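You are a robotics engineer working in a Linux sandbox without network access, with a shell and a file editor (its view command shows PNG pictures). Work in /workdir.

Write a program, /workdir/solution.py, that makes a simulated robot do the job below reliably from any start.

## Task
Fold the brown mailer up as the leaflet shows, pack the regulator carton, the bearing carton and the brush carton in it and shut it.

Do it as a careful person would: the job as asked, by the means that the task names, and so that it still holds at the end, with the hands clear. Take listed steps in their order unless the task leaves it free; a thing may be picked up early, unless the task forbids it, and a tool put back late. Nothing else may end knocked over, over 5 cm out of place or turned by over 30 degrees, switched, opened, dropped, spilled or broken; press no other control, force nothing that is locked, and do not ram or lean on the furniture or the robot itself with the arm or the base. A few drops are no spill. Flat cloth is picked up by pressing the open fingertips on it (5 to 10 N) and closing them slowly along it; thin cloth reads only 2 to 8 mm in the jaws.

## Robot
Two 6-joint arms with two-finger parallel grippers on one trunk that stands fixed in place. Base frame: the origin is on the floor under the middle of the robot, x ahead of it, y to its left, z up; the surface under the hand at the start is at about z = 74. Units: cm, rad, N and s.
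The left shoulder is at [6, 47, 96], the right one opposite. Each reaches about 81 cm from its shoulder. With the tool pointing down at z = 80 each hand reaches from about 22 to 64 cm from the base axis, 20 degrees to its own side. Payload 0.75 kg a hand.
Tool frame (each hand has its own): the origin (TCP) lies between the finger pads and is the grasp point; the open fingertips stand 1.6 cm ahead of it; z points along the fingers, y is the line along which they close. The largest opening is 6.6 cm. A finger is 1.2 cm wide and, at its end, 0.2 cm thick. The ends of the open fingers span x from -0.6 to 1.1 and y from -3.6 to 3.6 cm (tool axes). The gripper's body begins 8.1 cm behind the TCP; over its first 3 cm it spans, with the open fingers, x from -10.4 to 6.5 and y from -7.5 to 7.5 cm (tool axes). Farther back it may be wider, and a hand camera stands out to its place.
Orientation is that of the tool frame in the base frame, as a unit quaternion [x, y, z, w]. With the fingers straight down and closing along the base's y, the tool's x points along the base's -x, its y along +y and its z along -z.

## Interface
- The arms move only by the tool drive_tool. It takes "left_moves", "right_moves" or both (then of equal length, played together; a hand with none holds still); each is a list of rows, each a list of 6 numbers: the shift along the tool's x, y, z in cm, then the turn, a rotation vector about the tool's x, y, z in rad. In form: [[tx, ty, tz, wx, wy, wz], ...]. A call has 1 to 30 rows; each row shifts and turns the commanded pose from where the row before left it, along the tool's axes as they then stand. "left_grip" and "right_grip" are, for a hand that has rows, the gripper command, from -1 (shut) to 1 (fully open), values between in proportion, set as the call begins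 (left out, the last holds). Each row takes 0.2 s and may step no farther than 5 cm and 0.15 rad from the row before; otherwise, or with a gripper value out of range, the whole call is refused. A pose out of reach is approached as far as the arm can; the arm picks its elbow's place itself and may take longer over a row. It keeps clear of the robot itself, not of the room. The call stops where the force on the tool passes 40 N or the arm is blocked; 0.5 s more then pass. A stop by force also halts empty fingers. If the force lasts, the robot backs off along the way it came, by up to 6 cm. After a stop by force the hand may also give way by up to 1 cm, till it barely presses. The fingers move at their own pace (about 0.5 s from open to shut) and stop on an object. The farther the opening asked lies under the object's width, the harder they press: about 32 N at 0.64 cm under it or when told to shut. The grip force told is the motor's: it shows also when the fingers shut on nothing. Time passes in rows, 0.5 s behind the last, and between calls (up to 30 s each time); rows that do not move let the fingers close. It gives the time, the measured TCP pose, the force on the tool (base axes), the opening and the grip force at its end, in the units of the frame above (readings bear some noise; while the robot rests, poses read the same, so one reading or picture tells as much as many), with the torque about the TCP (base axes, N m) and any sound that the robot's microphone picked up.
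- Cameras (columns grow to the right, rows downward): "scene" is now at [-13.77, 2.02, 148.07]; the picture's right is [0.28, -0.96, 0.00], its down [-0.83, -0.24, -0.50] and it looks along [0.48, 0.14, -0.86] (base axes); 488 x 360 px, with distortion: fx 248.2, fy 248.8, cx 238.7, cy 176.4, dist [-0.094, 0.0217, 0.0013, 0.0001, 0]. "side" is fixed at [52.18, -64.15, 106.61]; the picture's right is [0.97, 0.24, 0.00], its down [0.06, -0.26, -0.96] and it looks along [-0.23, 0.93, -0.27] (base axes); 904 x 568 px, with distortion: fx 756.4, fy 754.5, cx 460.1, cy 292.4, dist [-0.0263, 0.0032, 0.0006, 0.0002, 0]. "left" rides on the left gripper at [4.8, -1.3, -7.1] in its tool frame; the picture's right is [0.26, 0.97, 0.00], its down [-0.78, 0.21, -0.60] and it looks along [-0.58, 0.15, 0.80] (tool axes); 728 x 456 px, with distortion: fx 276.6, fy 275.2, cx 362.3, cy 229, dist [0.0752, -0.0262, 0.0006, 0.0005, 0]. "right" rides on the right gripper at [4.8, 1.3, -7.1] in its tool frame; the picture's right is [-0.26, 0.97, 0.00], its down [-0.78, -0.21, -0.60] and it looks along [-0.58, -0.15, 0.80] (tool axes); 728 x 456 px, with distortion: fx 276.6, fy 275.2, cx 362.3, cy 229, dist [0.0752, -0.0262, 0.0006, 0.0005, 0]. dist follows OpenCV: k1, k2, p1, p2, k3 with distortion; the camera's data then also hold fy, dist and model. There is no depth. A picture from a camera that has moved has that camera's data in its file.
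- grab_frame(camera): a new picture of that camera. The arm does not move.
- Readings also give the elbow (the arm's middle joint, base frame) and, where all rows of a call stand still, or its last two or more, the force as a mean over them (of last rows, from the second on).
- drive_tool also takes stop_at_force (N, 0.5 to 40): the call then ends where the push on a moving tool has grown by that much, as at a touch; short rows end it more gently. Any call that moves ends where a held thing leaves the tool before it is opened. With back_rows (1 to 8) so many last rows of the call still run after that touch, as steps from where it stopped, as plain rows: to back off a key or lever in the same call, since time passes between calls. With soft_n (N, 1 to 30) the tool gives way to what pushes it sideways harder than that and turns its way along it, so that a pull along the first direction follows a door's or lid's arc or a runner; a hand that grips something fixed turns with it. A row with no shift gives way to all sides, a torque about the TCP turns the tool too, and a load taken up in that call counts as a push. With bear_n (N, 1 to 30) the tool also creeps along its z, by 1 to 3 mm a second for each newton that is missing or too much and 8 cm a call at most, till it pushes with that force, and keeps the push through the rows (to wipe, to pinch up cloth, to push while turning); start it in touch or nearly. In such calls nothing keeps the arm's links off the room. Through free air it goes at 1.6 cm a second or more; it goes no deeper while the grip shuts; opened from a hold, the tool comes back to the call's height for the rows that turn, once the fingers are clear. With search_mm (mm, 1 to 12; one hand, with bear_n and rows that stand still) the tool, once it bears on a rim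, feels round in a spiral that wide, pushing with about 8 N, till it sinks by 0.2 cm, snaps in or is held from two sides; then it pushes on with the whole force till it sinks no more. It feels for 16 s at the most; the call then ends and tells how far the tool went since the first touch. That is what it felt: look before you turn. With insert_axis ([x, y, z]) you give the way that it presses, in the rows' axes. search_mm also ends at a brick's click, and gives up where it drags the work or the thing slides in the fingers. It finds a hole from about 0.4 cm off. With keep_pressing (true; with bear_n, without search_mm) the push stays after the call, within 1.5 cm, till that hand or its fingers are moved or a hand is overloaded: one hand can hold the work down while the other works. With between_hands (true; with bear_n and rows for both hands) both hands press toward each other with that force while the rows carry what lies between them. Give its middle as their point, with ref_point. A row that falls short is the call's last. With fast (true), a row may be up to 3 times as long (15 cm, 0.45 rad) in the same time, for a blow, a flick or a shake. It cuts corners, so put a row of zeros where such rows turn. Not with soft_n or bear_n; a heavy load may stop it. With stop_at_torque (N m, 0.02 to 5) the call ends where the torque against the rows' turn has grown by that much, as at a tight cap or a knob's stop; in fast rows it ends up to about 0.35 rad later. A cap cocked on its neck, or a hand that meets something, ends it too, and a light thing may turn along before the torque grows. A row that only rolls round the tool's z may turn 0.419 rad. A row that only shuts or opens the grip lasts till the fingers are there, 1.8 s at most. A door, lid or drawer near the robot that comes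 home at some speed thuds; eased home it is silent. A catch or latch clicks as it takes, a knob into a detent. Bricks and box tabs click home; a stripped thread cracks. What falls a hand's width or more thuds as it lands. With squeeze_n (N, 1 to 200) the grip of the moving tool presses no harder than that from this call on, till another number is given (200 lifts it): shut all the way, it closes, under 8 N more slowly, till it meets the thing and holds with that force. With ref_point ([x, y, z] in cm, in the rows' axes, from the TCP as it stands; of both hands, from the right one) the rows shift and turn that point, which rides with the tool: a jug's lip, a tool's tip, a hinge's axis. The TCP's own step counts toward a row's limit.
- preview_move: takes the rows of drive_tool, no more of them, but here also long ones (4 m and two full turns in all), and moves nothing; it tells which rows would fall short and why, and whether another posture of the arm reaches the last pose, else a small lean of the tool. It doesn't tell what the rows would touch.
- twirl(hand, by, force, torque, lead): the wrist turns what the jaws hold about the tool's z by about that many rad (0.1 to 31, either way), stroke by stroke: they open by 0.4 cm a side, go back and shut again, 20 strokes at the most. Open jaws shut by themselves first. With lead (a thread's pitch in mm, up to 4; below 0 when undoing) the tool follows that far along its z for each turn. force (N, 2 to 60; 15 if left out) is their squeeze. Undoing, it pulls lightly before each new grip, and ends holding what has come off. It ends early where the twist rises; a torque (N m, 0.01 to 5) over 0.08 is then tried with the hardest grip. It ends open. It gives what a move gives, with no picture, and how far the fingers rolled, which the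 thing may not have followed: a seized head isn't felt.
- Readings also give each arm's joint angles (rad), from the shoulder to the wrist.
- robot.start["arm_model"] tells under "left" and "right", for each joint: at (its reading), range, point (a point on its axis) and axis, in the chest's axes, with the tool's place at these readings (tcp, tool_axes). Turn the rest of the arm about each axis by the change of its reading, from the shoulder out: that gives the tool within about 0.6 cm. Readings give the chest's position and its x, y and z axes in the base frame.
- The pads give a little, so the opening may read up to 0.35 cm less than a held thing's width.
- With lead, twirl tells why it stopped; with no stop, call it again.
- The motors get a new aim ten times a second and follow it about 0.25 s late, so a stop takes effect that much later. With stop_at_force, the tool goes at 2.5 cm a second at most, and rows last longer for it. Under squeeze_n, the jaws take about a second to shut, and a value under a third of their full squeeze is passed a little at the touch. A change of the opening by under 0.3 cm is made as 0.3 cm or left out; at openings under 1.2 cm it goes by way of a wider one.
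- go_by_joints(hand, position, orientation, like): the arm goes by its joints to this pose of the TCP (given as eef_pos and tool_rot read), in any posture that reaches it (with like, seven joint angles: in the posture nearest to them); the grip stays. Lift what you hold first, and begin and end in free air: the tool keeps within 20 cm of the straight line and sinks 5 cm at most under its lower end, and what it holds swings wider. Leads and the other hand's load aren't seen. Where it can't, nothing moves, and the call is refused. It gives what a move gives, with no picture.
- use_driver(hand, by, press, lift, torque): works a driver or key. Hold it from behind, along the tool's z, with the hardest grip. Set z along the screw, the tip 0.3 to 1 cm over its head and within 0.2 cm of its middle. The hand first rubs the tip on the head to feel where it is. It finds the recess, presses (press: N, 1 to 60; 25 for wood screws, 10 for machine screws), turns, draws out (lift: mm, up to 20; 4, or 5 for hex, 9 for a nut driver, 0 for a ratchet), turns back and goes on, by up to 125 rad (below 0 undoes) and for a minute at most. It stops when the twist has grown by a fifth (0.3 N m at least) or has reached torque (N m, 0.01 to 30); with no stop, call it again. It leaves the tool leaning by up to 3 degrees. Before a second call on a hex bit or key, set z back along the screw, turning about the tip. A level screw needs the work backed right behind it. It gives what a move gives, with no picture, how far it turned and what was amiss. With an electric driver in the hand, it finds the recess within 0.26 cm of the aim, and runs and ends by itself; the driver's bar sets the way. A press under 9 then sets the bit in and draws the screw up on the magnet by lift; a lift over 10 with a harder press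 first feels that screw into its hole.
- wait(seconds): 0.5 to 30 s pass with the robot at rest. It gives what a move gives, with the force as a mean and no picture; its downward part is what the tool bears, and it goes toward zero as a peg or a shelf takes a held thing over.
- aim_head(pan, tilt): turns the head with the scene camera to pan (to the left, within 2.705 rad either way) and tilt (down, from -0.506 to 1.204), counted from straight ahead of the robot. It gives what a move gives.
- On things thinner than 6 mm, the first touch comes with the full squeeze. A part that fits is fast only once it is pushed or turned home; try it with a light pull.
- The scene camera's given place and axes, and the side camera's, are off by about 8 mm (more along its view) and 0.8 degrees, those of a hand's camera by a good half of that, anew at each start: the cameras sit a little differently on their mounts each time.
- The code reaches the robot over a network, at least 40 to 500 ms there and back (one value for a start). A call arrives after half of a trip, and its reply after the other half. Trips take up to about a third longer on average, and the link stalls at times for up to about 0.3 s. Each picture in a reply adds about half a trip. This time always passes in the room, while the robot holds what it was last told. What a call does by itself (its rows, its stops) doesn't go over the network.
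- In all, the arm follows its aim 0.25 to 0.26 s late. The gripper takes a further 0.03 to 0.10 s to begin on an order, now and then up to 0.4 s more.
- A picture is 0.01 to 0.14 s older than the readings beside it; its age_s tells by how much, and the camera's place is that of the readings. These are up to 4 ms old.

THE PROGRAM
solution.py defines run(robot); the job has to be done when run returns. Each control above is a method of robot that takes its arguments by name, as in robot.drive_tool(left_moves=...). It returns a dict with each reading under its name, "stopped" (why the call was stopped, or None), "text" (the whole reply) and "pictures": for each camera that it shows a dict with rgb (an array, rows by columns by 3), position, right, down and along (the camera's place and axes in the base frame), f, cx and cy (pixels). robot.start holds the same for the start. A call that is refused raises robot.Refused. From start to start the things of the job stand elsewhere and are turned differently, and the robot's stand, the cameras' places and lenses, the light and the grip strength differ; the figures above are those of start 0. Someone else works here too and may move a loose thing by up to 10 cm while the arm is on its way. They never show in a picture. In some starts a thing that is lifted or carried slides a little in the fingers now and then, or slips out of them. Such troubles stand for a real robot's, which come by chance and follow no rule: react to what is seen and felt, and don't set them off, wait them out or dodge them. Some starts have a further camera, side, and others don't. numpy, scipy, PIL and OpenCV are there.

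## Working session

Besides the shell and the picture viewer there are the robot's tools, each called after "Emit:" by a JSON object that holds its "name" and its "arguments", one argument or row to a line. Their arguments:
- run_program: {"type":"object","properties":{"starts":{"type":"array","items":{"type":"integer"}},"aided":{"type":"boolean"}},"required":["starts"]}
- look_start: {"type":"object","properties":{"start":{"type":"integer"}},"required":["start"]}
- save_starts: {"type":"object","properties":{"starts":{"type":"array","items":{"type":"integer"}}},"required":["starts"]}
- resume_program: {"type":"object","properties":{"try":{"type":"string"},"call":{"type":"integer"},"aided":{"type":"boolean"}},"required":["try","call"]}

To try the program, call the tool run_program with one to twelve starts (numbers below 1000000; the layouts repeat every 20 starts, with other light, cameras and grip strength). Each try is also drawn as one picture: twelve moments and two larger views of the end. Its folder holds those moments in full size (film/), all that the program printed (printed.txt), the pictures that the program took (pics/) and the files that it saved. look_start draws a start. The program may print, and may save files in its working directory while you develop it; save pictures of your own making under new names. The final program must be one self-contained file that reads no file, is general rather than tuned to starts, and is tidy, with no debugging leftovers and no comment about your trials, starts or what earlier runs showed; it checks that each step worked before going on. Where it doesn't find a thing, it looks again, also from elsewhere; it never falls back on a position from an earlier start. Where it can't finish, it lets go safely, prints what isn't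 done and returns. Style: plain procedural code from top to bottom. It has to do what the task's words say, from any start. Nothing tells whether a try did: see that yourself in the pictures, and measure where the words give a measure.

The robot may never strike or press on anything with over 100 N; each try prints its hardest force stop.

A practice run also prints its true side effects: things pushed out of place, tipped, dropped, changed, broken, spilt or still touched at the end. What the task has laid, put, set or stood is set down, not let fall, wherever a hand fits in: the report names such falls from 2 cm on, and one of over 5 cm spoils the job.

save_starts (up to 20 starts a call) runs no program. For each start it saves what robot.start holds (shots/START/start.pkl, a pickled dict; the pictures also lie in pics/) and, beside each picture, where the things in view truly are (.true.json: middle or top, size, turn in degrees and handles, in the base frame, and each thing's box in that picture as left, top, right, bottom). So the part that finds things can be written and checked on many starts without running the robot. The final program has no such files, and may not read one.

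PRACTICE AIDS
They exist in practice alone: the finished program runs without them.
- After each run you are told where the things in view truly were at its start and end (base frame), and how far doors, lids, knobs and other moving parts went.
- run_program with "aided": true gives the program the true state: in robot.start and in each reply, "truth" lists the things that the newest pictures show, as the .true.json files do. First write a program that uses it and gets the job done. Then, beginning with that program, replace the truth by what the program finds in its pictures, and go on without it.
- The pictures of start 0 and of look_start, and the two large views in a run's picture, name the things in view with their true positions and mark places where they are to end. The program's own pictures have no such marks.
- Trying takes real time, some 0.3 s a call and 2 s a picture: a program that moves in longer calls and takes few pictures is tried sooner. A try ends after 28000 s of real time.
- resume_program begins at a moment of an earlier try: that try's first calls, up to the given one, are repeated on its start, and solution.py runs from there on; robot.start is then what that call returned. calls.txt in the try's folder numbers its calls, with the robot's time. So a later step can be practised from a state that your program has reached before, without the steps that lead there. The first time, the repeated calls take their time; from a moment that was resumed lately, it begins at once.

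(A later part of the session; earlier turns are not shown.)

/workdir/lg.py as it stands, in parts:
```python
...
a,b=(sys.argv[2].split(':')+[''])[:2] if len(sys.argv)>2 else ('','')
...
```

```bash
cd /workdir && cat vis.py; cat dry.py redry.py views.py lg.py
```

```text
import cv2
from itertools import product
from scipy.ndimage import map_coordinates
from scipy.optimize import minimize
from mot import *
from geo import *
CARTONS = {'regulator': (8.5, 5.2, 2.0), 'bearing': (4.6, 4.6, 1.7), 'brush': (6.2, 3.6, 1.6)}
MOUNT = [0.35] * 3 + [0.009] * 3
JOINT = [0.015, 0.02, 0.02, 0.04, 0.04, 0.05]
SLOT = {'left': slice(3, 15), 'right': slice(15, 27), 'scene': slice(27, 33)}
def begin_vision():
    S['fix'] = np.zeros(33); S['cov'] = np.diag(V(3, 3, 0.1, *(JOINT + MOUNT) * 2, *[0.9] * 3, *[0.015] * 3) ** 2)
def colours(pic):
    f = cv2.GaussianBlur(pic['rgb'].astype(np.float32), (0, 0), 0.7) + 4
    a, b, g = np.log(f[..., 0] / f[..., 1]), np.log(f[..., 1] / f[..., 2]), f[..., 1]
    like = (abs(a - b + 0.38) < 0.11) & (abs(a + b + 0.08) < 0.3) & (g > 70)
    a0, b0, g0 = [np.median(c[like]) if like.sum() > 300 else d for c, d in ((a, -0.23), (b, 0.15), (g, 130))]
    a, b, lit = a - a0, b - b0, g > 0.36 * g0
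    return {'edge': f[..., 0] - np.exp(a0 + 0.185) * g,
            'bench': lit & (abs(a) < 0.12) & (abs(b) < 0.11),
            'card': lit & (a > 0.27) & (a < 0.6) & (b > 0.02) & (b < 0.36),
            'label': (g > 1.25 * g0) & (a > 0.08) & (a < 0.3) & (b < 0.02) & (b > -0.3),
            'regulator': (b < -0.3) & (a < 0.1) & (f[..., 2] > 0.45 * g0),
            'bearing': lit & (b > 0.42) & (a > 0.1),
            'brush': (g > 0.3 * g0) & (a < -0.14) & (b > -0.02)}
def lens(name, pic, fix=None):
    fix = S['fix'][SLOT[name]] if fix is None else fix
    centre, axes = pic['position'], np.column_stack([pic['right'], pic['down'], pic['along']]); R = axes
    if name in SIDE:
        p0, R0 = fk(name, pic['q']); p, R = fk(name, pic['q'] + fix[:6])
        centre, axes = p + R @ R0.T @ (centre - p0), R @ R0.T @ axes
    centre, axes = centre + R @ fix[-6:-3], Rot.from_rotvec(R @ fix[-3:]).as_matrix() @ axes
    k1, k2, p1, p2, k3 = pic['dist']
    def project(P):
        Q = (P - centre) @ axes; z = np.maximum(Q[..., 2], 0.5); x, y = Q[..., 0] / z, Q[..., 1] / z
        r = np.minimum(x * x + y * y, 2.9); g = 1 + r * (k1 + r * (k2 + r * k3)); near = r < 2.9
        x, y = x * g + near * (2 * p1 * x * y + p2 * (r + 2 * x * x)), y * g + near * (p1 * (r + 2 * y * y) + 2 * p2 * x * y)
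        return np.stack([pic['f'] * x + pic['cx'], pic['fy'] * y + pic['cy']], -1)
    return project, centre
def sample(image, px, outside=0.0):
    return map_coordinates(image.astype(np.float32), [px[..., 1], px[..., 0]], order=1, cval=outside)
def rim(name):
    P = np.array(PANELS[name][3], float); D = np.roll(P, -1, 0) - P; L = np.linalg.norm(D, axis=1)
    turn = np.sign((P[:, 0] * D[:, 1] - P[:, 1] * D[:, 0]).sum())
    rows = [(*(p + d * t), 0.15, *(d / n * turn), 0, min(t, 1 - t) * n > 0.25) for p, d, n in zip(P, D, L) if n > 0 for t in np.arange(0, 1, 1 / np.ceil(n / 0.5))]
    rows = np.array(rows); return rows[:, :3], rows[:, 3:6], rows[:, 6] > 0
RIMS = {name: rim(name) for name in PANELS}
def placed(name, box, ang):
    R, t = fold(name, ang); B = rz(box[2]); return B @ R, B @ t + V(box[0], box[1], TABLE)
def silhouette(project, box, ang, shape):
    mask = np.zeros(shape, np.uint8)
    for name, (P, _, _) in RIMS.items():
        R, t = placed(name, box, ang); cv2.fillPoly(mask, [(project(P @ R.T + t) * 4).round().astype(np.int32)], 1, shift=2)
    return mask
def misfit(col, project, box, ang, margin):
    mask = silhouette(project, box, ang, col['card'].shape); ring = lambda k: np.ones((2 * k * margin + 1,) * 2)
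    inside, around = cv2.erode(mask, ring(1)) > 0, cv2.dilate(mask, ring(6)) > cv2.dilate(mask, ring(1))
    return (col['bench'][inside].sum() + col['card'][around].sum()) / (col['card'][inside].sum() + 1)
def outline(project, centre, box, ang, shape, skip=()):
    mask = silhouette(project, box, ang, shape); parts = []
    for name, (P, T, use) in RIMS.items():
        R, t = placed(name, box, ang); W = P @ R.T + t; N = R[:, 2]
        facing = np.sign((centre - W) @ N); out = np.cross(T, UP)
        lift = 0.15 * facing * (((centre - W) * (out @ R.T)).sum(1) < 0)
        W = W + lift[:, None] * N; px = project(W); along = project(W + 0.1 * T @ R.T) - px
        n = along[:, ::-1] * (1, -1); n /= np.linalg.norm(n, axis=1)[:, None] + 1e-9
        n *= np.sign(((project(W + 0.1 * out @ R.T) - px) * n).sum(1))[:, None]
        if name not in skip: parts.append((np.full(use.sum(), name), (P + lift[:, None] * UP)[use], px[use], n[use]))
    names, P, px, n = (np.concatenate(c) for c in zip(*parts))
    free = (sample(mask, px + 3 * n, 1) < 0.3) & (sample(mask, px + 6 * n, 1) < 0.3) & (sample(mask, px - 3 * n) > 0.7)
    return names[free], P[free], px[free], n[free]
def edges(col, px, n, reach):
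    s = np.arange(-reach - 3, reach + 3.1, 0.5); X = px[:, None] + n[:, None] * s[:, None]
    c = sample(col['edge'], X); inner, outer = sample(col['card'], X) > 0.5, sample(col['bench'], X) > 0.5
    g = (c[:, 4:-8] - c[:, 8:-4]) * (inner[:, :-12] & outer[:, 12:])
    j = (g * (1 - 0.4 * abs(s[6:-6]) / reach)).argmax(1); i = np.arange(len(j)); g = c[:, 4:-8] - c[:, 8:-4]
    good = inner[i, j] & outer[i, j + 12] & (g[i, j] > 5) & (j > 0) & (j < g.shape[1] - 1); j = np.clip(j, 1, g.shape[1] - 2)
    bend = np.minimum(g[i, j - 1] - 2 * g[i, j] + g[i, j + 1], -1e-3)
    return good, s[6:-6][j] + np.clip(0.25 * (g[i, j - 1] - g[i, j + 1]) / bend, -1, 1)
def locate(name, pic, loose={}, learn=False, skip=()):
    col = colours(pic); keys = list(loose); own = np.arange(33)[SLOT[name]]
    start = np.r_[S['box'], S['fix'][3:], np.zeros(6), [S['ang'].get(k, 0) for k in keys]]; x = start.copy()
    wobble = ([0.05] * 3 + [0.003] * 3) if name in SIDE else ([0.05] * 3 + [0.0003] * 3)
    prior = np.diag(np.r_[np.zeros(33), wobble, list(loose.values())] ** 2); prior[:33, :33] = S['cov']; weight = np.linalg.inv(prior)
    def model(x):
        fix = x[own].copy(); fix[-6:] += x[33:39]
        return *lens(name, pic, fix), x[:3], {**S['ang'], **dict(zip(keys, x[39:]))}
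    def pixels(x, names, P):
        project, _, box, ang = model(x); W = np.zeros_like(P)
        for k in set(names):
            R, t = placed(k, box, ang); W[names == k] = P[names == k] @ R.T + t
        return project(W)
    for reach in (36, 28, 20, 12, 8, 5, 3, 3) if name in SIDE else (8, 6, 4, 3, 2, 2):
        names, P, px, n = outline(*model(x), col['card'].shape, skip); good, miss = edges(col, px, n, reach)
        if good.sum() < 12: return None
        names, P, px, n, miss = names[good], P[good], px[good], n[good], miss[good]; J = np.zeros((len(P), len(x)))
        for i in (0, 1, 2, *own, *range(33, len(x))):
            J[:, i] = ((pixels(x + 1e-4 * np.eye(len(x))[i], names, P) - px) * n).sum(1) / 1e-4
        step = np.zeros(len(x)); scale = max(0.8, reach / 5)
        for k in range(6):
            w = 0.3 / scale ** 2 / (1 + ((miss - J @ step) / (scale * max(1, 3 - k))) ** 2); H = J.T @ (J * w[:, None]) + weight
            step = np.linalg.solve(H, J.T @ (w * miss) + weight @ (start - x))
        x += step
    fits = abs(miss - J @ step) < 1.5; cov = np.linalg.inv(H)
    S['seen'] = (model(x), px, n, miss, names)
    project, _, box, ang = model(x); wrong = misfit(col, project, box, ang, 4 if name in SIDE else 2)
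    if fits.sum() < 20 or wrong > 0.12: note('   rejected', int(fits.sum()), float(wrong)); return None
    S['box'] = x[:3]
    if learn:
        S['fix'], S['cov'] = x[:33], cov[:33, :33]
        for h in SIDE:
            off = x[SLOT[h]][:6]; S['aim'][h] = S['aim'][h] + off - S['off'][h]; S['off'][h] = off
    else: S['cov'][:3, :3] = cov[:3, :3]
    return {'points': int(fits.sum()), 'share': fits.mean(), 'wrong': 100 * wrong, **{k: x[39 + i] for i, k in enumerate(keys) if cov[39 + i, 39 + i] < (loose[k] / 3) ** 2}}
def unsure(shift=0.6, turn=0.04):
    S['cov'][:3] = 0; S['cov'][:, :3] = 0; S['cov'][:3, :3] = np.diag(V(shift, shift, turn) ** 2)
GRID = np.stack([*np.meshgrid(np.arange(-5, 95, 0.5), np.arange(-65, 85, 0.5), indexing='ij'), np.full((200, 300), TABLE)], -1)
def plan_view(name, pic, image, height=0):
    return sample(image, lens(name, pic)[0](GRID + height * UP))
def relief(pic):
    col = colours(pic); spot = lambda r: cv2.getStructuringElement(cv2.MORPH_ELLIPSE, (r, r))
    things = cv2.morphologyEx((plan_view('scene', pic, col['bench'] | col['card']) < 0.5).astype(np.uint8), cv2.MORPH_OPEN, spot(4))
    white = cv2.morphologyEx(((plan_view('scene', pic, col['label']) > 0.5) & (bench_map(pic) > 0)).astype(np.uint8), cv2.MORPH_CLOSE, spot(3))
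    stands, feet = np.zeros_like(white), np.ones_like(white); eye = (pic['position'][1::-1] - GRID[0, 0, 1::-1]) * 2
    for contour in cv2.findContours(cv2.morphologyEx(white, cv2.MORPH_OPEN, spot(3)), cv2.RETR_EXTERNAL, cv2.CHAIN_APPROX_SIMPLE)[0]:
        if cv2.contourArea(contour) < 250: continue
        hull = cv2.approxPolyDP(cv2.convexHull(contour), 2, True)[:, 0]; cv2.fillConvexPoly(stands, hull, 1)
        for a, b in zip(hull, np.roll(hull, -1, 0)):
            if unit((b - a)[::-1] * (1, -1)) @ unit(eye - (a + b) / 2) > 0.7: cv2.line(feet, a.tolist(), b.tolist(), 0)
    tall = cv2.dilate(stands * np.minimum(1.1 * cv2.distanceTransform(feet, cv2.DIST_L2, 3), 28), spot(7))
    return np.maximum(2.5 * (things | stands) * (bench_map(pic) > 1.2), tall)
def bench_map(pic):
    col = colours(pic); top = cv2.morphologyEx((plan_view('scene', pic, col['bench'] | col['card']) > 0.5).astype(np.uint8), cv2.MORPH_OPEN, np.ones((5, 5)))
    _, labels, stats, _ = cv2.connectedComponentsWithStats(top); bench = np.zeros_like(top)
    cv2.fillConvexPoly(bench, cv2.convexHull(np.argwhere(labels == 1 + stats[1:, 4].argmax())[:, ::-1].astype(np.int32)), 1)
    return (cv2.distanceTransform(bench, cv2.DIST_L2, 5) - cv2.distanceTransform(1 - bench, cv2.DIST_L2, 5)) / 2
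def find_mailer(pic, span):
    col = colours(pic); view = plan_view('scene', pic, col['card']) - plan_view('scene', pic, col['bench']); best = (0, None)
    view = cv2.copyMakeBorder(view, 80, 80, 80, 80, cv2.BORDER_CONSTANT); eye = lens('scene', pic)[1]
    on_bench = lambda P: ((eye + (P - eye) * (TABLE - eye[2]) / (P[:, 2:] - eye[2]))[:, 1::-1] - S['box'][1::-1]) * 2 + 80
    for yaw in S['box'][2] + np.radians(np.arange(-span, span, 3)):
        shape = silhouette(on_bench, V(*S['box'][:2], yaw), S['ang'], (161, 161))
        score = cv2.matchTemplate(view, (2.0 * shape - cv2.dilate(shape, np.ones((9, 9)))).astype(np.float32), cv2.TM_CCORR) / shape.sum()
        i = np.unravel_index(score.argmax(), score.shape)
        if score[i] > best[0]: best = (score[i], V(*GRID[i][:2], yaw))
    return best
def cuboid(kind, spot, base=0):
    corners = np.array([(a, b, c) for a in (-0.5, 0.5) for b in (-0.5, 0.5) for c in (0, 1)]) * CARTONS[kind]
    return corners @ rz(spot[2]).T + V(spot[0], spot[1], TABLE + base)
def find_carton(name, pic, kind, near=None, within=14):
    col = colours(pic); project = lens(name, pic)[0]; a, b, c = CARTONS[kind]
    body, label = [cv2.blur(plan_view(name, pic, col[k], c), (9, 9)) for k in (kind, 'label')]
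    clear = cv2.blur(plan_view(name, pic, col['label'] | col['card'], c), (25, 25))
    hint = np.sqrt(body * label) * (clear < 0.6)
    if near is not None: hint *= np.linalg.norm(GRID[..., :2] - near[:2], axis=-1) < within
    if hint.max() < 0.08: return None
    guess = GRID[np.unravel_index(hint.argmax(), hint.shape)]
    span = project(np.array([guess + V(u, v, z) for u in (-7, 7) for v in (-7, 7) for z in (0, c)]))
    low, high = np.maximum(span.min(0), 0).astype(int), np.minimum(span.max(0), pic['rgb'].shape[1::-1]).astype(int)
    k = max(1, int(np.sqrt(np.prod(high - low) / 6000))); rows, cols = np.mgrid[low[1]:high[1]:k, low[0]:high[0]:k].reshape(2, -1)
    other = col['card'] | np.any([col[o] for o in CARTONS if o != kind], 0); px = np.c_[cols, rows]
    on_body = (1.0 * col[kind] - 0.3 * col['label'] - 0.6 * col['bench'] - other - 0.05)[rows, cols]
    on_label = (1.0 * col['label'] - 0.3 * col[kind] - col['bench'] - other - 0.05)[rows, cols]
    def inside(P):
        hull = cv2.convexHull(project(P).astype(np.float32))[:, 0]; d = np.roll(hull, -1, 0) - hull
        n = d[:, ::-1] * (1, -1) / (np.linalg.norm(d, axis=1)[:, None] + 1e-6)
        return np.clip(0.5 - (px @ n.T - (hull * n).sum(1)).max(1) / (1.5 * k), 0, 1)
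    def cost(spot):
        label = V(*product((-0.45 * a, 0.45 * a), (-0.18 * b, 0.41 * b), (c,))) @ rz(spot[2]).T + V(*spot[:2], TABLE)
        return (on_body - on_label) @ inside(label) - on_body @ inside(cuboid(kind, spot))
    starts = V(*guess[:2], 0) + V(*product(np.linspace(-3, 3, 5), np.linspace(-3, 3, 5), np.arange(0, 2 * np.pi, np.pi / 6)))
    tries = [minimize(cost, s, method='Nelder-Mead', options={'initial_simplex': s + np.vstack([np.zeros(3), np.diag([1, 1, 0.3])]), 'xatol': 0.02, 'fatol': 0.5}) for s in sorted(starts, key=cost)[:4] + ([] if near is None else [near, near + UP * np.pi])]
    best = min(tries, key=lambda t: t.fun)
    area = cv2.contourArea(cv2.convexHull(project(cuboid(kind, best.x)).astype(np.float32))) / k ** 2
    return best.x, -best.fun / area
def picture(name):
    return {**S['pics'][name], 'q': q_now(name) - S['off'][name] if name in SIDE else None}
def overlay(pic, tag=''):
    (project, centre, box, ang), px, n, miss, names = S['seen']; im = pic['rgb'][:, :, ::-1].copy()
    for k, (P, T, use) in RIMS.items():
        R, t = placed(k, box, ang); cv2.polylines(im, [(project(P @ R.T + t) * 4).round().astype(np.int32)], True, (255, 255, 0), 1, cv2.LINE_AA, 2)
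    for p, m in zip(px + n * miss[:, None], miss): cv2.circle(im, tuple((p * 4).round().astype(int).tolist()), 5, (0, 0, 255) if abs(m) > 1.5 else (0, 255, 255), -1, cv2.LINE_AA, 2)
    cv2.putText(im, tag, (5, 20), 0, 0.6, (255, 255, 255), 2); return im
import numpy as np, cv2, sys, importlib
from kin import *
from geo import *
import mot
from mot import S
from dev import start, truth
def hexa(a, b, n=0.7):
    # a,b = (x0,x1,y0,y1,z) two end rectangles; surface samples
    out = []
    for t in np.linspace(0, 1, max(2, int(abs(a[4]-b[4])/n)+2)):
        x0, x1, y0, y1, z = np.array(a)*(1-t)+np.array(b)*t
        X, Y = np.meshgrid(np.linspace(x0, x1, max(2, int(abs(x1-x0)/n)+2)), np.linspace(y0, y1, max(2, int(abs(y1-y0)/n)+2)))
        k = np.ones(X.shape, bool)
        if 0 < t < 1: k[1:-1, 1:-1] = False
        out.append(np.c_[X[k], Y[k], np.full(k.sum(), z)])
    return np.vstack(out)
FING = np.vstack([hexa((-.6, .6, 0, .2, 1.6), (-2.6, 3.0, 0.1, 2.5, -3.7), .5), hexa((-2.6, 3.0, .1, 2.5, -3.7), (-2.6, 3.0, .1, 2.5, -8), .8)])
BODY = np.vstack([hexa((-3.5, 3.5, -7.5, 7.5, -8), (-3.5, 3.5, -7.5, 7.5, -10.5)), hexa((3.5, 6.5, -2.8, 2.8, -8), (3.5, 6.5, -2.8, 2.8, -10)),
    hexa((-12, -4, -2.7, 2.7, -9.3), (-12, -4, -2.7, 2.7, -14)), hexa((-3, 3, -3, 3, -10.5), (-3, 3, -3, 3, -22), 1.2)])
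def cloud(p, R, w):
    F = np.vstack([FING+[0, w/2, 0], (FING+[0, w/2, 0])*[1, -1, 1]])
    return F@R.T+p, BODY@R.T+p
def pdist(P, name, ang):
    R, t = fold(name, ang); Q = (P-t)@R; V = np.array(PANELS[name][3], float); A = V; B = np.roll(V, -1, 0); D = B-A
    d = Q[:, None, :2]-A; k = np.clip((d*D).sum(-1)/((D*D).sum(-1)+1e-9), 0, 1)
    e = np.linalg.norm(d-k[..., None]*D, axis=-1).min(1)
    cr = ((A[:, 1] > Q[:, None, 1]) != (B[:, 1] > Q[:, None, 1])) & (d[..., 0] < D[:, 0]*d[..., 1]/np.where(D[:, 1] == 0, 1e-9, D[:, 1]))
    e[cr.sum(1) % 2 == 1] = 0
    return np.hypot(e, Q[:, 2]-0.15).min()-0.15
class Fake:
    class Refused(Exception): pass
    def __init__(s, n):
        s.start = start(n); s.q = {h: joints(s.start, h) for h in SIDE}; s.cmd = {h: pose(s.start, h) for h in SIDE}; s.w = {h: 6.6 for h in SIDE}; s.t = 0; s.shots = []; s.truth = list(truth(n).values()); s.start['truth'] = s.truth; s.n = n; s.bad = {}
        s.cartons = {k: np.array([*t['centre'][:2], np.radians(t['yaw'])]) for k in ('regulator', 'bearing', 'brush') for t in [truth(n)[k + ' carton']]}
    def relief(s):
        import glob
        f = sorted(glob.glob(f'runs/*_start{s.n}/relief.npy'))
        H = np.load(f[0] if f else f"tmp/relief_{s.n}.npy"); return H * ((s.inland() > 2) | (H > 3))
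    def inland(s):
        from vis import bench_map
        return bench_map({**s.start['pictures']['scene'], 'q': None})
    def reply(s):
        r = dict(time=s.t, stopped=None, text='', truth=s.truth, pictures={})
        for h in SIDE:
            q = S['aim'][h]-S['off'][h]; p, R = fk(h, q)
            r.update({h+'_eef_pos': p, h+'_tool_rot': Rot.from_matrix(R).as_quat(), h+'_joint angles': np.insert(q, 2, 0), h+'_grip_width': s.w[h], h+'_contact_force': -S['push'][h], h+'_finger_force': 0.0})
        return r
    def drive_tool(s, **a):
        n = max(len(a.get(h+'_moves', [])) for h in SIDE); s.t += 0.2*n+0.7; worst = {}
        for h in SIDE:
            if h+'_grip' in a: s.w[h] = 3.3*(a[h+'_grip']+1)
            for m in a.get(h+'_moves', []):
                if np.linalg.norm(m[:3]) > 5 or np.linalg.norm(m[3:]) > 0.15: print('   !!! ROW TOO LONG', h, m)
        from scipy.spatial import cKDTree
        rows = S['rows']; c = S['box']; B = rz(c[2]); C = np.array([c[0], c[1], 74.])
        for i in range(n):
            cl = {}
            for h in SIDE:
                q = rows[h][i] if h in rows else S['aim'][h]
                cl[h] = cloud(*fk(h, q), s.w[h])
                if h not in rows: continue
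                e, w, _, _ = fk(h, q, True); worst[h[0]+':reach'] = min(worst.get(h[0]+':reach', 99), 60.6-np.linalg.norm(w-shoulder(h)))
                worst[h[0]+':q5'] = min(worst.get(h[0]+':q5', 99), abs(q[4])*5)
                A = np.vstack(cl[h])
                worst[h[0]+':beam'] = min(worst.get(h[0]+':beam', 99), np.hypot(np.maximum(A[:, 0]-17.7, 0), np.maximum(A[:, 2]-83.3, 0)).min())
                worst[h[0]+':table'] = min(worst.get(h[0]+':table', 99), cl[h][1][:, 2].min()-76)
                if 'heights' in S:
                    from first import height_at
                    ring = np.array([(3.2*np.cos(t), 3.2*np.sin(t), -1) for t in np.arange(0, 6.2, 0.8)] + [(0, 0, -3.4)])
                    Q = np.vstack([A[::5], (np.linspace(w, e, 9)[:, None] + ring).reshape(-1, 3)]); H = height_at(Q, S['heights'])
                    if (H > 3).any(): worst[h[0]+':stand'] = min(worst.get(h[0]+':stand', 99), ((Q[:, 2] - 74 - H)[H > 3]).min() / 2.4 - 1)
                if i % 2 == 0 or i == n-1:
                  for part, P in zip('fb', cl[h]):
                    P = (P-C)@B
                    for name in PANELS:
                        if name in S['touching'].get(h, ()) and part == 'f' or corners(name, S['ang'])[:, 2].max() < 0.5 or name in S['moving'] and part == 'f': continue
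                        k = h[0]+part+':'+name; worst[k] = min(worst.get(k, 99), pdist(P, name, S['ang']))
            worst['hands'] = min(worst.get('hands', 99), cKDTree(np.vstack(cl['left'])).query(np.vstack(cl['right']), distance_upper_bound=5)[0].min())
        import traceback; st = [f.name for f in traceback.extract_stack()][::-1]; st = st[st.index('move') + 1:]; where = '<'.join(st[:2])
        for k, v in worst.items():
            if v < (0.05 if k[1] == 'f' and not hasattr(s, 'all') else getattr(s, 'margin', 0.45)) and not (k[1] == 'f' and st[0] in ('roll_side', 'fold_wing', 'shut', 'seat', 'push_ear')):
                d = s.bad.setdefault((S.get('stage', '')[6:], where), {}); d[k] = min(d.get(k, 9), round(float(v), 1))
        return s.reply()
    def wait(s, seconds): return s.reply()
    def grab_frame(s, camera):
        r = s.reply(); r['pictures'] = {camera: None}; return r
    def check(s, tag):
        c = S['box']; B = rz(c[2]); C = np.array([c[0], c[1], 74.]); out = {}
        for h in SIDE:
            for part, P in zip('fb', cloud(*fk(h, S['aim'][h]), s.w[h])):
                for name in PANELS:
                    if corners(name, S['ang'])[:, 2].max() > 0.5:
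                        d = pdist((P-C)@B, name, S['ang'])
                        if d < 1: out[h[0]+part+':'+name] = round(float(d), 1)
        if s.want: print('   snap', tag, out)
    def snap(s, tag):
        c = S['box']; B = rz(c[2]); C = np.array([c[0], c[1], 74.]); k = 7; ims = []
        for ax in (np.array([[1, 0, 0], [0, -1, 0]]), np.array([[1, 0, 0], [0, 0, -1]]), np.array([[0, 1, 0], [0, 0, -1]])):
            top = ax[1, 1] != 0; im = np.full((330, 420 if ax[0, 0] else 330, 3), 255, np.uint8)
            px = lambda P: ((P@ax.T)*k+[im.shape[1]/2, 200 if top else 310]).round().astype(np.int32)
            beam = (np.array([[17.7, y, z] for y, z in ((-40, 77), (50, 77), (50, 83.3), (-40, 83.3))])-C)@B
            cv2.polylines(im, [px(beam)], True, (160, 160, 160))
            for h, col in (('left', (255, 120, 0)), ('right', (0, 150, 0))):
                for x, y in px((np.vstack(cloud(*fk(h, S['aim'][h]), s.w[h]))-C)@B): cv2.circle(im, (int(x), int(y)), 0, col)
            for name in PANELS: cv2.polylines(im, [px(corners(name, S['ang']))], True, (0, 0, 200))
            ims.append(im)
        im = np.hstack(ims); cv2.putText(im, tag, (5, 15), 0, 0.5, (0, 0, 0)); s.shots.append(im)
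if __name__ == '__main__':
    r = Fake(int(sys.argv[1])); S['fake'] = r; r.want = sys.argv[2:]
    import solution, os; S['talk'] = os.environ.get('TALK')
    try: solution.run(r)
    except ValueError as e:
        import traceback; print([(f.name, f.lineno) for f in traceback.extract_tb(e.__traceback__)][1:-2], e)
    finally:
        for k, v in r.bad.items(): print('  ', *k, ' '.join(f'{a}={b}' for a, b in v.items()))
        print('time', round(r.t), 'calls', S['calls'])
        if r.shots: cv2.imwrite('tmp/d.png', np.vstack(r.shots))
import sys, pickle, os, cv2, numpy as np
import dry, job
from job import *
run, first, last = sys.argv[1:4]; import glob; d = sorted(glob.glob(f'runs/{run}*'))[-1]
r = dry.Fake(int(d.split('start')[1]) % 20); S.update(pickle.load(open(f'{d}/mark_{first}.pkl', 'rb'))); S['fake'] = r; r.want = sys.argv[4:]; S['talk'] = os.environ.get('TALK'); S['file'] = None; S['pics'] = {}
r.w = {h: width(h) for h in SIDE}; r.cartons = dict(S.get('cartons', {})); r.margin = float(os.environ.get('M', 1.5)); r.all = True
keys = list(ORDER)
try:
    for k in keys[keys.index(first):keys.index(last)]: ORDER[k](r)
finally:
    for k, v in r.bad.items(): print('  ', *k, ' '.join(f'{a}={b}' for a, b in v.items()))
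    if r.shots: cv2.imwrite('tmp/d.png', np.vstack(r.shots))
import sys,glob,cv2,numpy as np
from tools_mont import mont
d=sorted(glob.glob('runs/'+sys.argv[1]+'*'))[-1]; fs=sorted(glob.glob(d+'/view_*.jpg')); fs=eval('fs['+sys.argv[2]+']') if ':' in sys.argv[2] else [f for f in fs if int(f[-7:-4]) in eval('['+sys.argv[2]+']')]
w=int(sys.argv[4]) if len(sys.argv)>4 else 440; n=int(sys.argv[3]); ims=[cv2.resize(cv2.imread(f),(w,w*456//728),interpolation=cv2.INTER_AREA) for f in fs]
ims+=[ims[0]*0]*(-len(ims)%n); cv2.imwrite('tmp/a.png',np.vstack([np.hstack(ims[i:i+n]) for i in range(0,len(ims),n)]))
import sys,re,glob
d=sorted(glob.glob('runs/'+sys.argv[1]+'*'))[-1]; L=open(d+'/log.txt').read().split('\n')
a,b=(sys.argv[2].split(':')+[''])[:2] if len(sys.argv)>2 else ('','')
keys=sys.argv[3].split(',') if len(sys.argv)>3 else None
on=not a or not any(l.startswith(f'MARK {a} ') for l in L); last=None; prev={}
for l in L:
    if l.startswith(f'MARK {a} '): on=True
    if not on: continue
    l=re.sub(r' +',' ',l.replace("'",'')).replace('[ ','[').replace(' ]',']')
    m=re.search(r'\[(-?[\d.]+), (-?[\d.]+), (7[\d.]+|8[\d.]+)\] (-?[\d.]+) (\d+)(.*)',l)
    if m:
        pose=[float(x) for x in m.groups()[:5]]; now=dict((k,float(v)) for k,v in re.findall(r'(\w+)=(-?[\d.]+)',m[6]))
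        moved=last is None or max(abs(pose[0]-last[0]),abs(pose[1]-last[1]),abs(pose[2]-last[2]))>0.25 or abs(pose[3]-last[3])>0.9 or abs(pose[4]-last[4])>1.5
        ch={k:v for k,v in now.items() if (abs(v-prev.get(k,0))>2.5 if keys is None else k in keys)}; prev.update(ch)
        l=l[:m.start()]+(f"@{pose[0]},{pose[1]},{pose[2]} {pose[3]:.0f}/{pose[4]:.0f} " if moved else '')+' '.join(f'{k}={v:.0f}' for k,v in ch.items())
        if moved: last=pose
    if not l.startswith(' down [') and not l.startswith(' route'): print(l[:190].replace('points=','n').replace(' share=','/').replace('.0/','/'))
    if b and l.startswith(f'MARK {b} '): break
```

```bash
cd /workdir && grep -E "MARK" runs/061_start4/log.txt; python - <<'E'
import pickle,glob,numpy as np
s=pickle.load(open('runs/061_start4/mark_g0.pkl','rb')); print(s['r']['time'], s['r']['left_eef_pos'], s['r']['right_eef_pos'], s['calls'])
E
ls runs/062* runs/063*| head -60; sed -n 105,114p runs/061_start4/calls.txt | cut -c1-200; cat runs/062*/printed.txt | tail -5
```

```text
MARK v 26 t 70.3 bent 0
MARK c 57 t 135.9 bent 0
MARK sh 57 t 135.9 bent 0
MARK k0 81 t 197.8 bent 0
MARK g0 110 t 261.9 bent 0
261.9 [42.69, 20.84, 99.37] [38.29, -13.62, 92.45] 110
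runs/062_start4:
calls.txt
film
film.png
pics
printed.txt
solution.py

runs/063_start2:
calls.txt
film
film.png
log.txt
mark_rb.pkl
pics
printed.txt
solution.py
view_035.jpg
view_035.pkl
w_247_scene.jpg
w_250_scene.jpg
w_252_scene.jpg
w_254_scene.jpg
w_256_scene.jpg
w_258_scene.jpg
w_260_scene.jpg
w_262_scene.jpg
w_264_scene.jpg
w_266_scene.jpg
w_268_scene.jpg
w_270_scene.jpg
w_272_scene.jpg
w_274_scene.jpg
w_276_scene.jpg
w_278_scene.jpg
w_280_scene.jpg
w_282_scene.jpg
w_284_scene.jpg
w_286_scene.jpg
w_288_scene.jpg
w_290_scene.jpg
105 245.2 s drive_tool
106 251.3 s drive_tool
107 255.3 s drive_tool
108 257.7 s drive_tool
109 261.9 s drive_tool
110 262.4 s grab_frame
111 264.3 s drive_tool
112 264.8 s grab_frame
113 271.0 s drive_tool
114 272.7 s drive_tool
  File "/workdir/trial.py", line 12, in run
    now = resume(robot)
  File "/workdir/mot.py", line 140, in resume
    raise ValueError('no mark')
ValueError: no mark
```

```bash
cd /workdir && python lg.py 063 | tail -40; python - <<'E'
import cv2,glob,numpy as np
fs=sorted(glob.glob('runs/063_start2/w_*_scene.jpg')); print([f[-13:-10] for f in fs])
fs=[f for f in fs if 279<=int(f[-13:-10])<=284]
ims=[cv2.resize(cv2.imread(f)[60:260,150:400],None,fx=2.2,fy=2.2,interpolation=cv2.INTER_CUBIC) for f in fs]
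cv2.imwrite('tmp/a.png',np.vstack([np.hstack(ims[:3]),np.hstack(ims[3:6])]))
E
```

```text
resumed /workdir/runs/061_start2/mark_e4.pkl
 248 watch @38.4,10.0,74.2 -92/0 fw=90 rfe=85 bw=66 lbe=88 lfe=84 rbe=82 liw=15 tf=11 rlw=4 riw=12
 view 35 right n142/1.0 wrong=0.3 back=66.7 innerR=14.4 [38.55 10.11 -91.53] err [0.15 0.11 0.47]
 251 watch 
 253 watch 
 255 watch 
 257 watch @38.6,10.1,74.2 -90/0 rwt=10 riw=60
 257 scooped 
 259 watch riw=67
 259 astride 
 261 watch @38.5,10.1,74.2 -91/0 row=3 riw=74
 261 pinch 0.22 [16.4 -1.4 4.2] 
 263 watch rfe=89 rbe=88 row=86 rwt=-3 riw=8
 263 90 
 265 watch rfe=86 rbe=82 row=45 rwt=2 riw=42
 267 watch @38.4,10.0,74.2 -92/0 row=40 riw=33
 267 free 
 269 watch 
 271 watch 
 273 watch bw=91 l=3
 273 pushed 
 275 watch 
 275 free 
 277 watch rbe=87
MARK rb 277 t 573.3 bent 0
 279 watch 
 281 watch @39.0,10.5,74.2 -88/0 rlw=8 row=81 rwt=6 riw=55
 281 first [6.9 -0.3 10.7] [3. -2. 4.] 
 283 watch rfe=90 rbe=90 row=90 rwt=10 riw=69
 283 iron 6 [6.1 -1.2 9.1] [4. -2. 5.] 
 285 watch bw=77 rbe=93 rwt=63 riw=35
 285 iron 29 [5.7 -1.1 8.6] [3. 1. 30.] 
 287 watch rwt=68 riw=42
 287 iron 27 [5.4 -1.2 7.9] [1. 0. 25.] 
 289 watch 
 289 iron 24 [5.4 -1.2 7.4] [1. -2. 23.] 
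 291 watch rfe=87 rwt=36 riw=34
 291 free 

['247', '250', '252', '254', '256', '258', '260', '262', '264', '266', '268', '270', '272', '274', '276', '278', '280', '282', '284', '286', '288', '290']Traceback (most recent call last):
  File "<stdin>", line 5, in <module>
    return _nx.concatenate(arrs, 1, dtype=dtype, casting=casting)
           ~~~~~~~~~~~~~~~^^^^^^^^^^^^^^^^^^^^^^^^^^^^^^^^^^^^^^^
ValueError: need at least one array to concatenate
```

```bash
cd /workdir && head -4 runs/061_start4/calls.txt; grep "MARK e4" runs/061_start2/log.txt; sed -n 244,249p runs/061_start2/calls.txt; cat runs/062_start4/calls.txt | tail -3; python - <<'E'
import cv2,glob,numpy as np
fs=sorted(glob.glob('runs/063_start2/w_*_scene.jpg'))
fs=[f for f in fs if 278<=int(f[-13:-10])<=288]
ims=[cv2.resize(cv2.imread(f)[60:260,150:400],None,fx=2.2,fy=2.2,interpolation=cv2.INTER_CUBIC) for f in fs]
cv2.imwrite('tmp/a.png',np.vstack([np.hstack(ims[:3]),np.hstack(ims[3:6])]))
E
```

```text
1 4.8 s drive_tool
2 10.2 s drive_tool
3 10.7 s grab_frame
4 11.7 s grab_frame
MARK e4 246 t 526.5 bent 0
244 520.8 s drive_tool
245 522.3 s drive_tool
246 526.5 s drive_tool
247 530.4 s drive_tool
248 530.6 s grab_frame
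249 535.1 s drive_tool
108 257.7 s drive_tool
109 261.9 s drive_tool
110 262.4 s grab_frame
```

View /workdir/tmp/a.png

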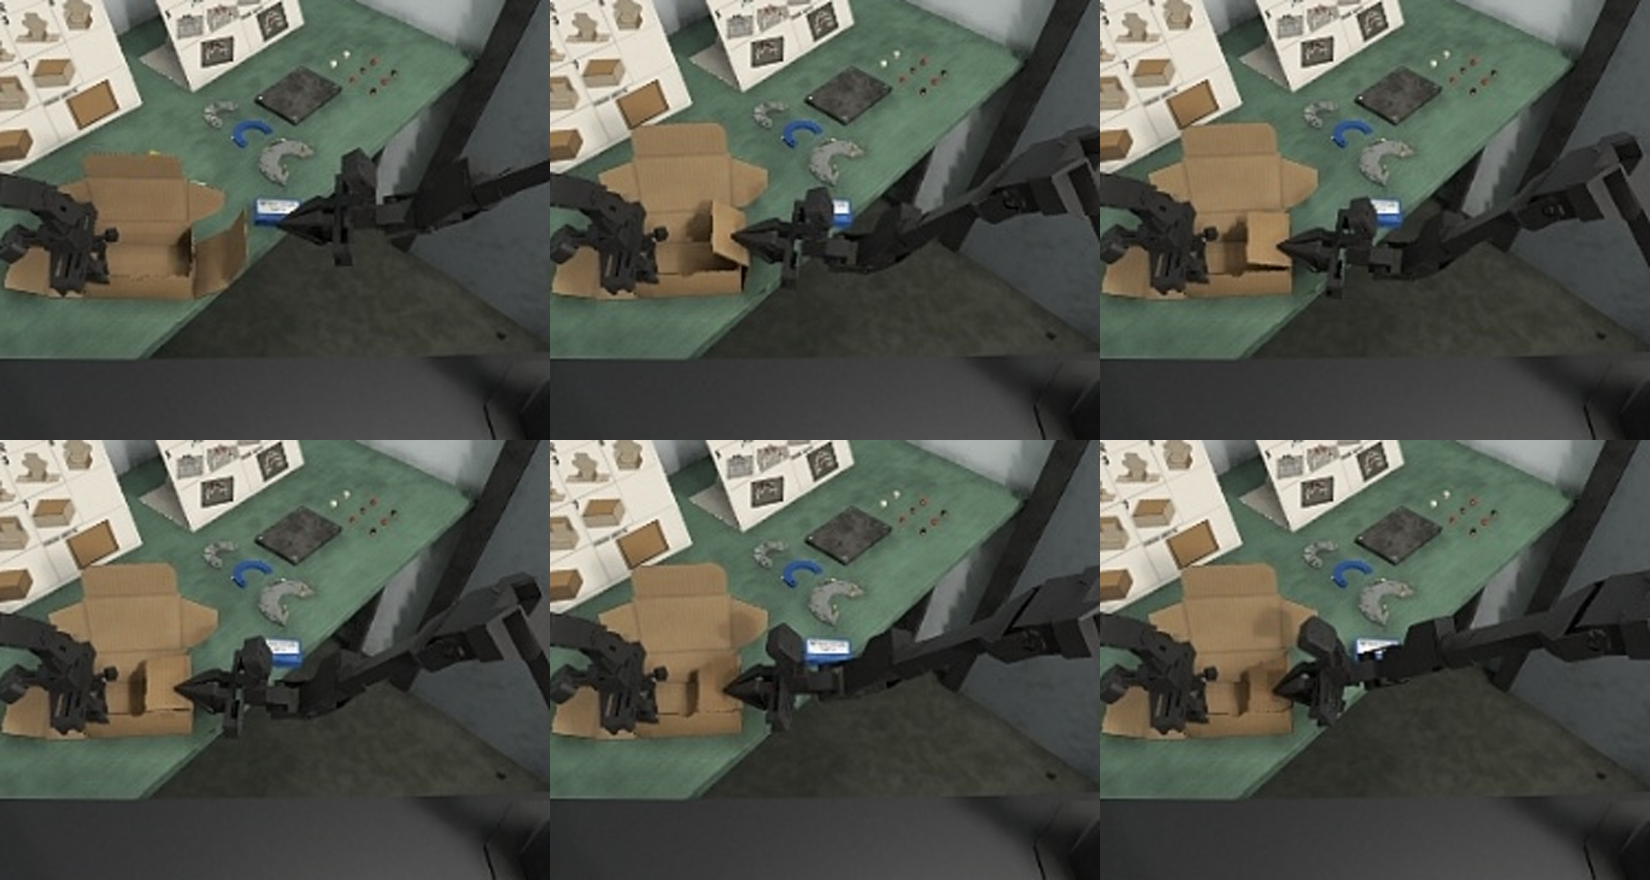

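```bash
cd /workdir && python lg.py 059_start0 "e4:box" bw,l,rlw,llw,fw,row,rwt,riw,low,lwt,liw | cut -c1-150 | sed -e 's/ rlw=0//' -e 's/ llw=0//'
```

```text
MARK e4 294 t 541.4
 view 44 right n140/1.0 wrong=1.7 back=65.5 innerR=14.9 [38.06 7.45 -89.73] err [-0.14 -0.25 0.27]
 300 scooped @38.2,7.7,74.2 -90/0 riw=38 rwt=9 row=1 llw=-1 l=-1 bw=65 fw=90 lwt=-1 liw=15
 301 pinch 0.2 [16.3 -1. 4.7] @38.0,7.6,74.1 -91/0 riw=79 rwt=9 llw=-1 l=-1 bw=65 fw=90 lwt=-1 liw=15
 302 90 riw=10 rwt=-4 row=84 bw=65 fw=90 lwt=-1 liw=15
 304 free riw=36 rwt=1 row=38 bw=66 fw=90 lwt=-1 liw=15
 307 pushed riw=36 rwt=1 row=38 llw=-1 l=4 bw=90 fw=90 lwt=-1 liw=15
 308 free riw=36 rwt=1 row=38 bw=90 fw=90 lwt=-1 liw=15
MARK rb 309 t 579.2
 311 first [6.9 -0.4 10.5] [2. -2. 2.] riw=61 rwt=7 row=79 bw=90 fw=90 lwt=-1 liw=15
 312 iron 6 [6.3 -1.2 8.9] [5. -3. 6.] riw=72 rwt=11 row=90 bw=90 fw=90 lwt=-1 liw=15
 313 iron 29 [5.8 -1.1 8.2] [4. 1. 30.] riw=37 rwt=86 row=88 bw=90 fw=90 lwt=-1 liw=15
 314 iron 27 [5.6 -1.2 7.4] [2. 0. 24.] riw=25 rwt=94 row=88 bw=88 fw=90 lwt=-1 liw=15
 315 iron 24 [5.6 -1.2 7.] [-3. 1. 16.] riw=25 rwt=96 row=88 bw=88 fw=90 lwt=-1 liw=15
 316 free riw=37 rwt=51 row=88 bw=88 fw=90 lwt=-1 liw=15
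 319 first w 6.58 0.0 [12.2 -2.5 7.7] riw=39 rwt=56 row=52 bw=88 fw=90 lwt=-1 liw=15
 320 flat w 6.61 0.2 [6.8 -2.3 5.7] riw=46 rwt=66 row=75 bw=87 fw=90 lwt=-1 liw=15
 321 5.7 w 5.71 0.3 [6.5 -2.3 5.2] riw=46 rwt=68 row=83 bw=87 fw=90 lwt=-1 liw=15
 322 4.8 w 4.82 0.4 [6.6 -2.3 3.5] riw=58 rwt=76 row=86 bw=87 fw=90 lwt=-1 liw=15
 323 4.0 w 4.03 0.1 [6.9 -2.3 2.4] riw=63 rwt=86 row=88 bw=87 fw=90 lwt=-1 liw=15
 324 3.2 w 3.28 0.1 [7.3 -2.3 1.7] riw=66 rwt=92 row=89 bw=87 fw=90 lwt=-1 liw=15
 325 shut w 0.81 32.2 [8.3 -2.5 1.7] riw=112 rwt=68 row=90 bw=86 fw=90 lwt=-1 liw=15
 326 wait w 0.81 31.9 [8.3 -2.5 1.7] @37.9,7.5,74.2 -92/0 riw=111 rwt=69 row=90 bw=86 fw=90 lwt=-1 liw=15
 327 eased w 0.87 9.4 [8.3 -2.6 1.7] riw=111 rwt=69 row=90 bw=86 fw=90 lwt=-1 liw=15
 328 down w 0.87 10.2 [8.3 -2.6 1.7] riw=110 rwt=70 row=90 bw=86 fw=90 lwt=-1 liw=15
329 r aim [8.4 -2.42 1.41] err [-0.1 -0.15 0.] F [2. -2. 13.] w 0.9 heard: click, click
 329 down w 0.9 8.7 [8.3 -2.6 1.4] riw=100 rwt=80 row=90 bw=87 fw=90 lwt=-1 liw=15
 330 opened w 3.5 0.0 [8.9 -2.5 1.5] riw=100 rwt=80 row=90 bw=88 fw=90 lwt=-1 liw=15
 331 free riw=100 rwt=80 row=90 llw=-1 l=1 bw=88 fw=90 lwt=-1 liw=15
MARK s2 331 t 619.4
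 view 45 right n137/0.9 wrong=7.5 [37.72 7.17 -91.42] err [-0.18 -0.33 0.58]
 337 held 0.22 @37.9,7.6,74.2 -91/0 riw=100 rwt=80 row=90 llw=-1 l=1 bw=88 fw=90 lwt=-1 liw=15
 338 pressed riw=100 rwt=80 row=90 llw=-1 l=1 bw=88 fw=90 lwt=-1 liw=15
 339 left alone riw=100 rwt=80 row=90 llw=-1 l=1 bw=88 fw=90 lwt=-1 liw=15
 view 46 left n139/0.9 wrong=1.6 innerL=12.3 [37.64 7.99 -91.93] err [-0.26 0.39 -0.93]
 346 scooped riw=100 rwt=80 row=90 llw=-1 l=1 bw=88 fw=90 lwt=7 liw=38
347 l aim [-16.4 -1.4 4.33] err [-2.57 0.8 0.81] F [-2. -2. 0.] w 1.51 stopped in row 3 (left hand): the force on the tool passed its limit at 47 N (t
 347 pinch 1.51 [-19. -0.6 5.1] @38.1,7.3,74.1 -93/0 riw=100 rwt=80 row=90 llw=-1 l=1 bw=88 fw=90 low=1 lwt=6 liw=48
 352 scooped riw=100 rwt=80 row=90 llw=-1 l=1 bw=88 fw=90 low=2 lwt=5 liw=41
 353 pinch 0.2 [-16. -1.3 4.6] riw=100 rwt=80 row=90 llw=-1 l=1 bw=88 fw=90 low=-1 lwt=11 liw=78
 354 90 @38.4,7.2,74.2 -92/0 riw=100 rwt=80 row=90 bw=88 fw=90 low=80 lwt=-3 liw=14
 356 free @38.0,7.5,74.2 -92/0 riw=100 rwt=80 row=90 bw=88 fw=90 low=42 lwt=1 liw=38
MARK s3 356 t 676.1
 358 first [-7. -0.4 10.5] [-2. -3. 4.] riw=100 rwt=80 row=90 bw=88 fw=90 low=76 lwt=8 liw=65
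 359 iron 6 [-6. -1. 9.3] [-1. -2. 5.] riw=100 rwt=80 row=90 bw=88 fw=90 low=90 lwt=10 liw=70
 360 iron 29 [-5.5 -1. 8.5] [-2. 1. 26.] riw=100 rwt=80 row=90 bw=88 fw=90 low=88 lwt=86 liw=39
 361 iron 27 [-5.5 -1.1 7.7] [5. 7. 19.] riw=100 rwt=80 row=90 bw=88 fw=90 low=86 lwt=91 liw=23
 362 iron 24 [-5.4 -1.1 7.3] [5. 2. 19.] riw=100 rwt=80 row=90 bw=88 fw=90 low=86 lwt=90 liw=26
 363 free riw=100 rwt=80 row=90 bw=88 fw=90 low=86 lwt=49 liw=39
 366 first w 6.58 0.0 [-12.2 -2.3 7.9] riw=100 rwt=80 row=90 bw=88 fw=90 low=51 lwt=53 liw=40
 367 flat w 6.58 0.1 [-6.9 -2.3 5.8] riw=100 rwt=80 row=90 bw=88 fw=90 low=71 lwt=58 liw=57
 368 5.7 w 5.66 0.0 [-6.7 -2.2 5.5] riw=100 rwt=80 row=90 bw=88 fw=90 low=78 lwt=50 liw=68
 369 4.8 w 4.76 0.1 [-6.6 -2.4 3.6] riw=100 rwt=80 row=90 bw=88 fw=90 low=87 lwt=70 liw=69
 370 4.0 w 3.98 0.0 [-7. -2.4 2.2] riw=100 rwt=80 row=90 bw=88 fw=90 low=88 lwt=84 liw=69
 371 3.2 w 3.19 0.8 [-7.3 -2.5 1.7] riw=100 rwt=80 row=90 bw=88 fw=90 low=89 lwt=91 liw=71
 372 shut w 0.81 31.3 [-8.3 -2.9 2.] @37.6,7.9,74.3 -91/1 riw=99 rwt=80 row=90 bw=88 fw=90 low=90 lwt=69 liw=111
 373 wait w 0.81 32.0 [-8.3 -3. 2.] riw=99 rwt=80 row=90 bw=88 fw=90 low=90 lwt=69 liw=111
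 374 eased w 0.87 10.0 [-8.4 -3. 2.1] riw=99 rwt=80 row=90 bw=88 fw=90 low=90 lwt=69 liw=111
 375 down w 0.87 10.1 [-8.2 -2.9 1.7] riw=99 rwt=80 row=90 bw=88 fw=90 low=90 lwt=71 liw=109
376 l aim [-8.4 -2.42 1.42] err [0.2 -0.51 -0.06] F [1. -1. 13.] w 0.9 heard: click, click
 376 down w 0.9 8.8 [-8.2 -2.9 1.4] riw=99 rwt=80 row=90 bw=88 fw=90 low=90 lwt=80 liw=100
 377 opened w 3.5 0.0 [-8.6 -2.7 1.9] riw=99 rwt=80 row=90 bw=88 fw=90 low=90 lwt=80 liw=100
 378 free riw=99 rwt=80 row=90 llw=-1 l=1 bw=88 fw=90 low=90 lwt=80 liw=100
 view 47 left n92/0.8 wrong=2.0 [37.4 8.12 -90.87] err [-0.3 0.32 0.13]
MARK box 380 t 725.3
```

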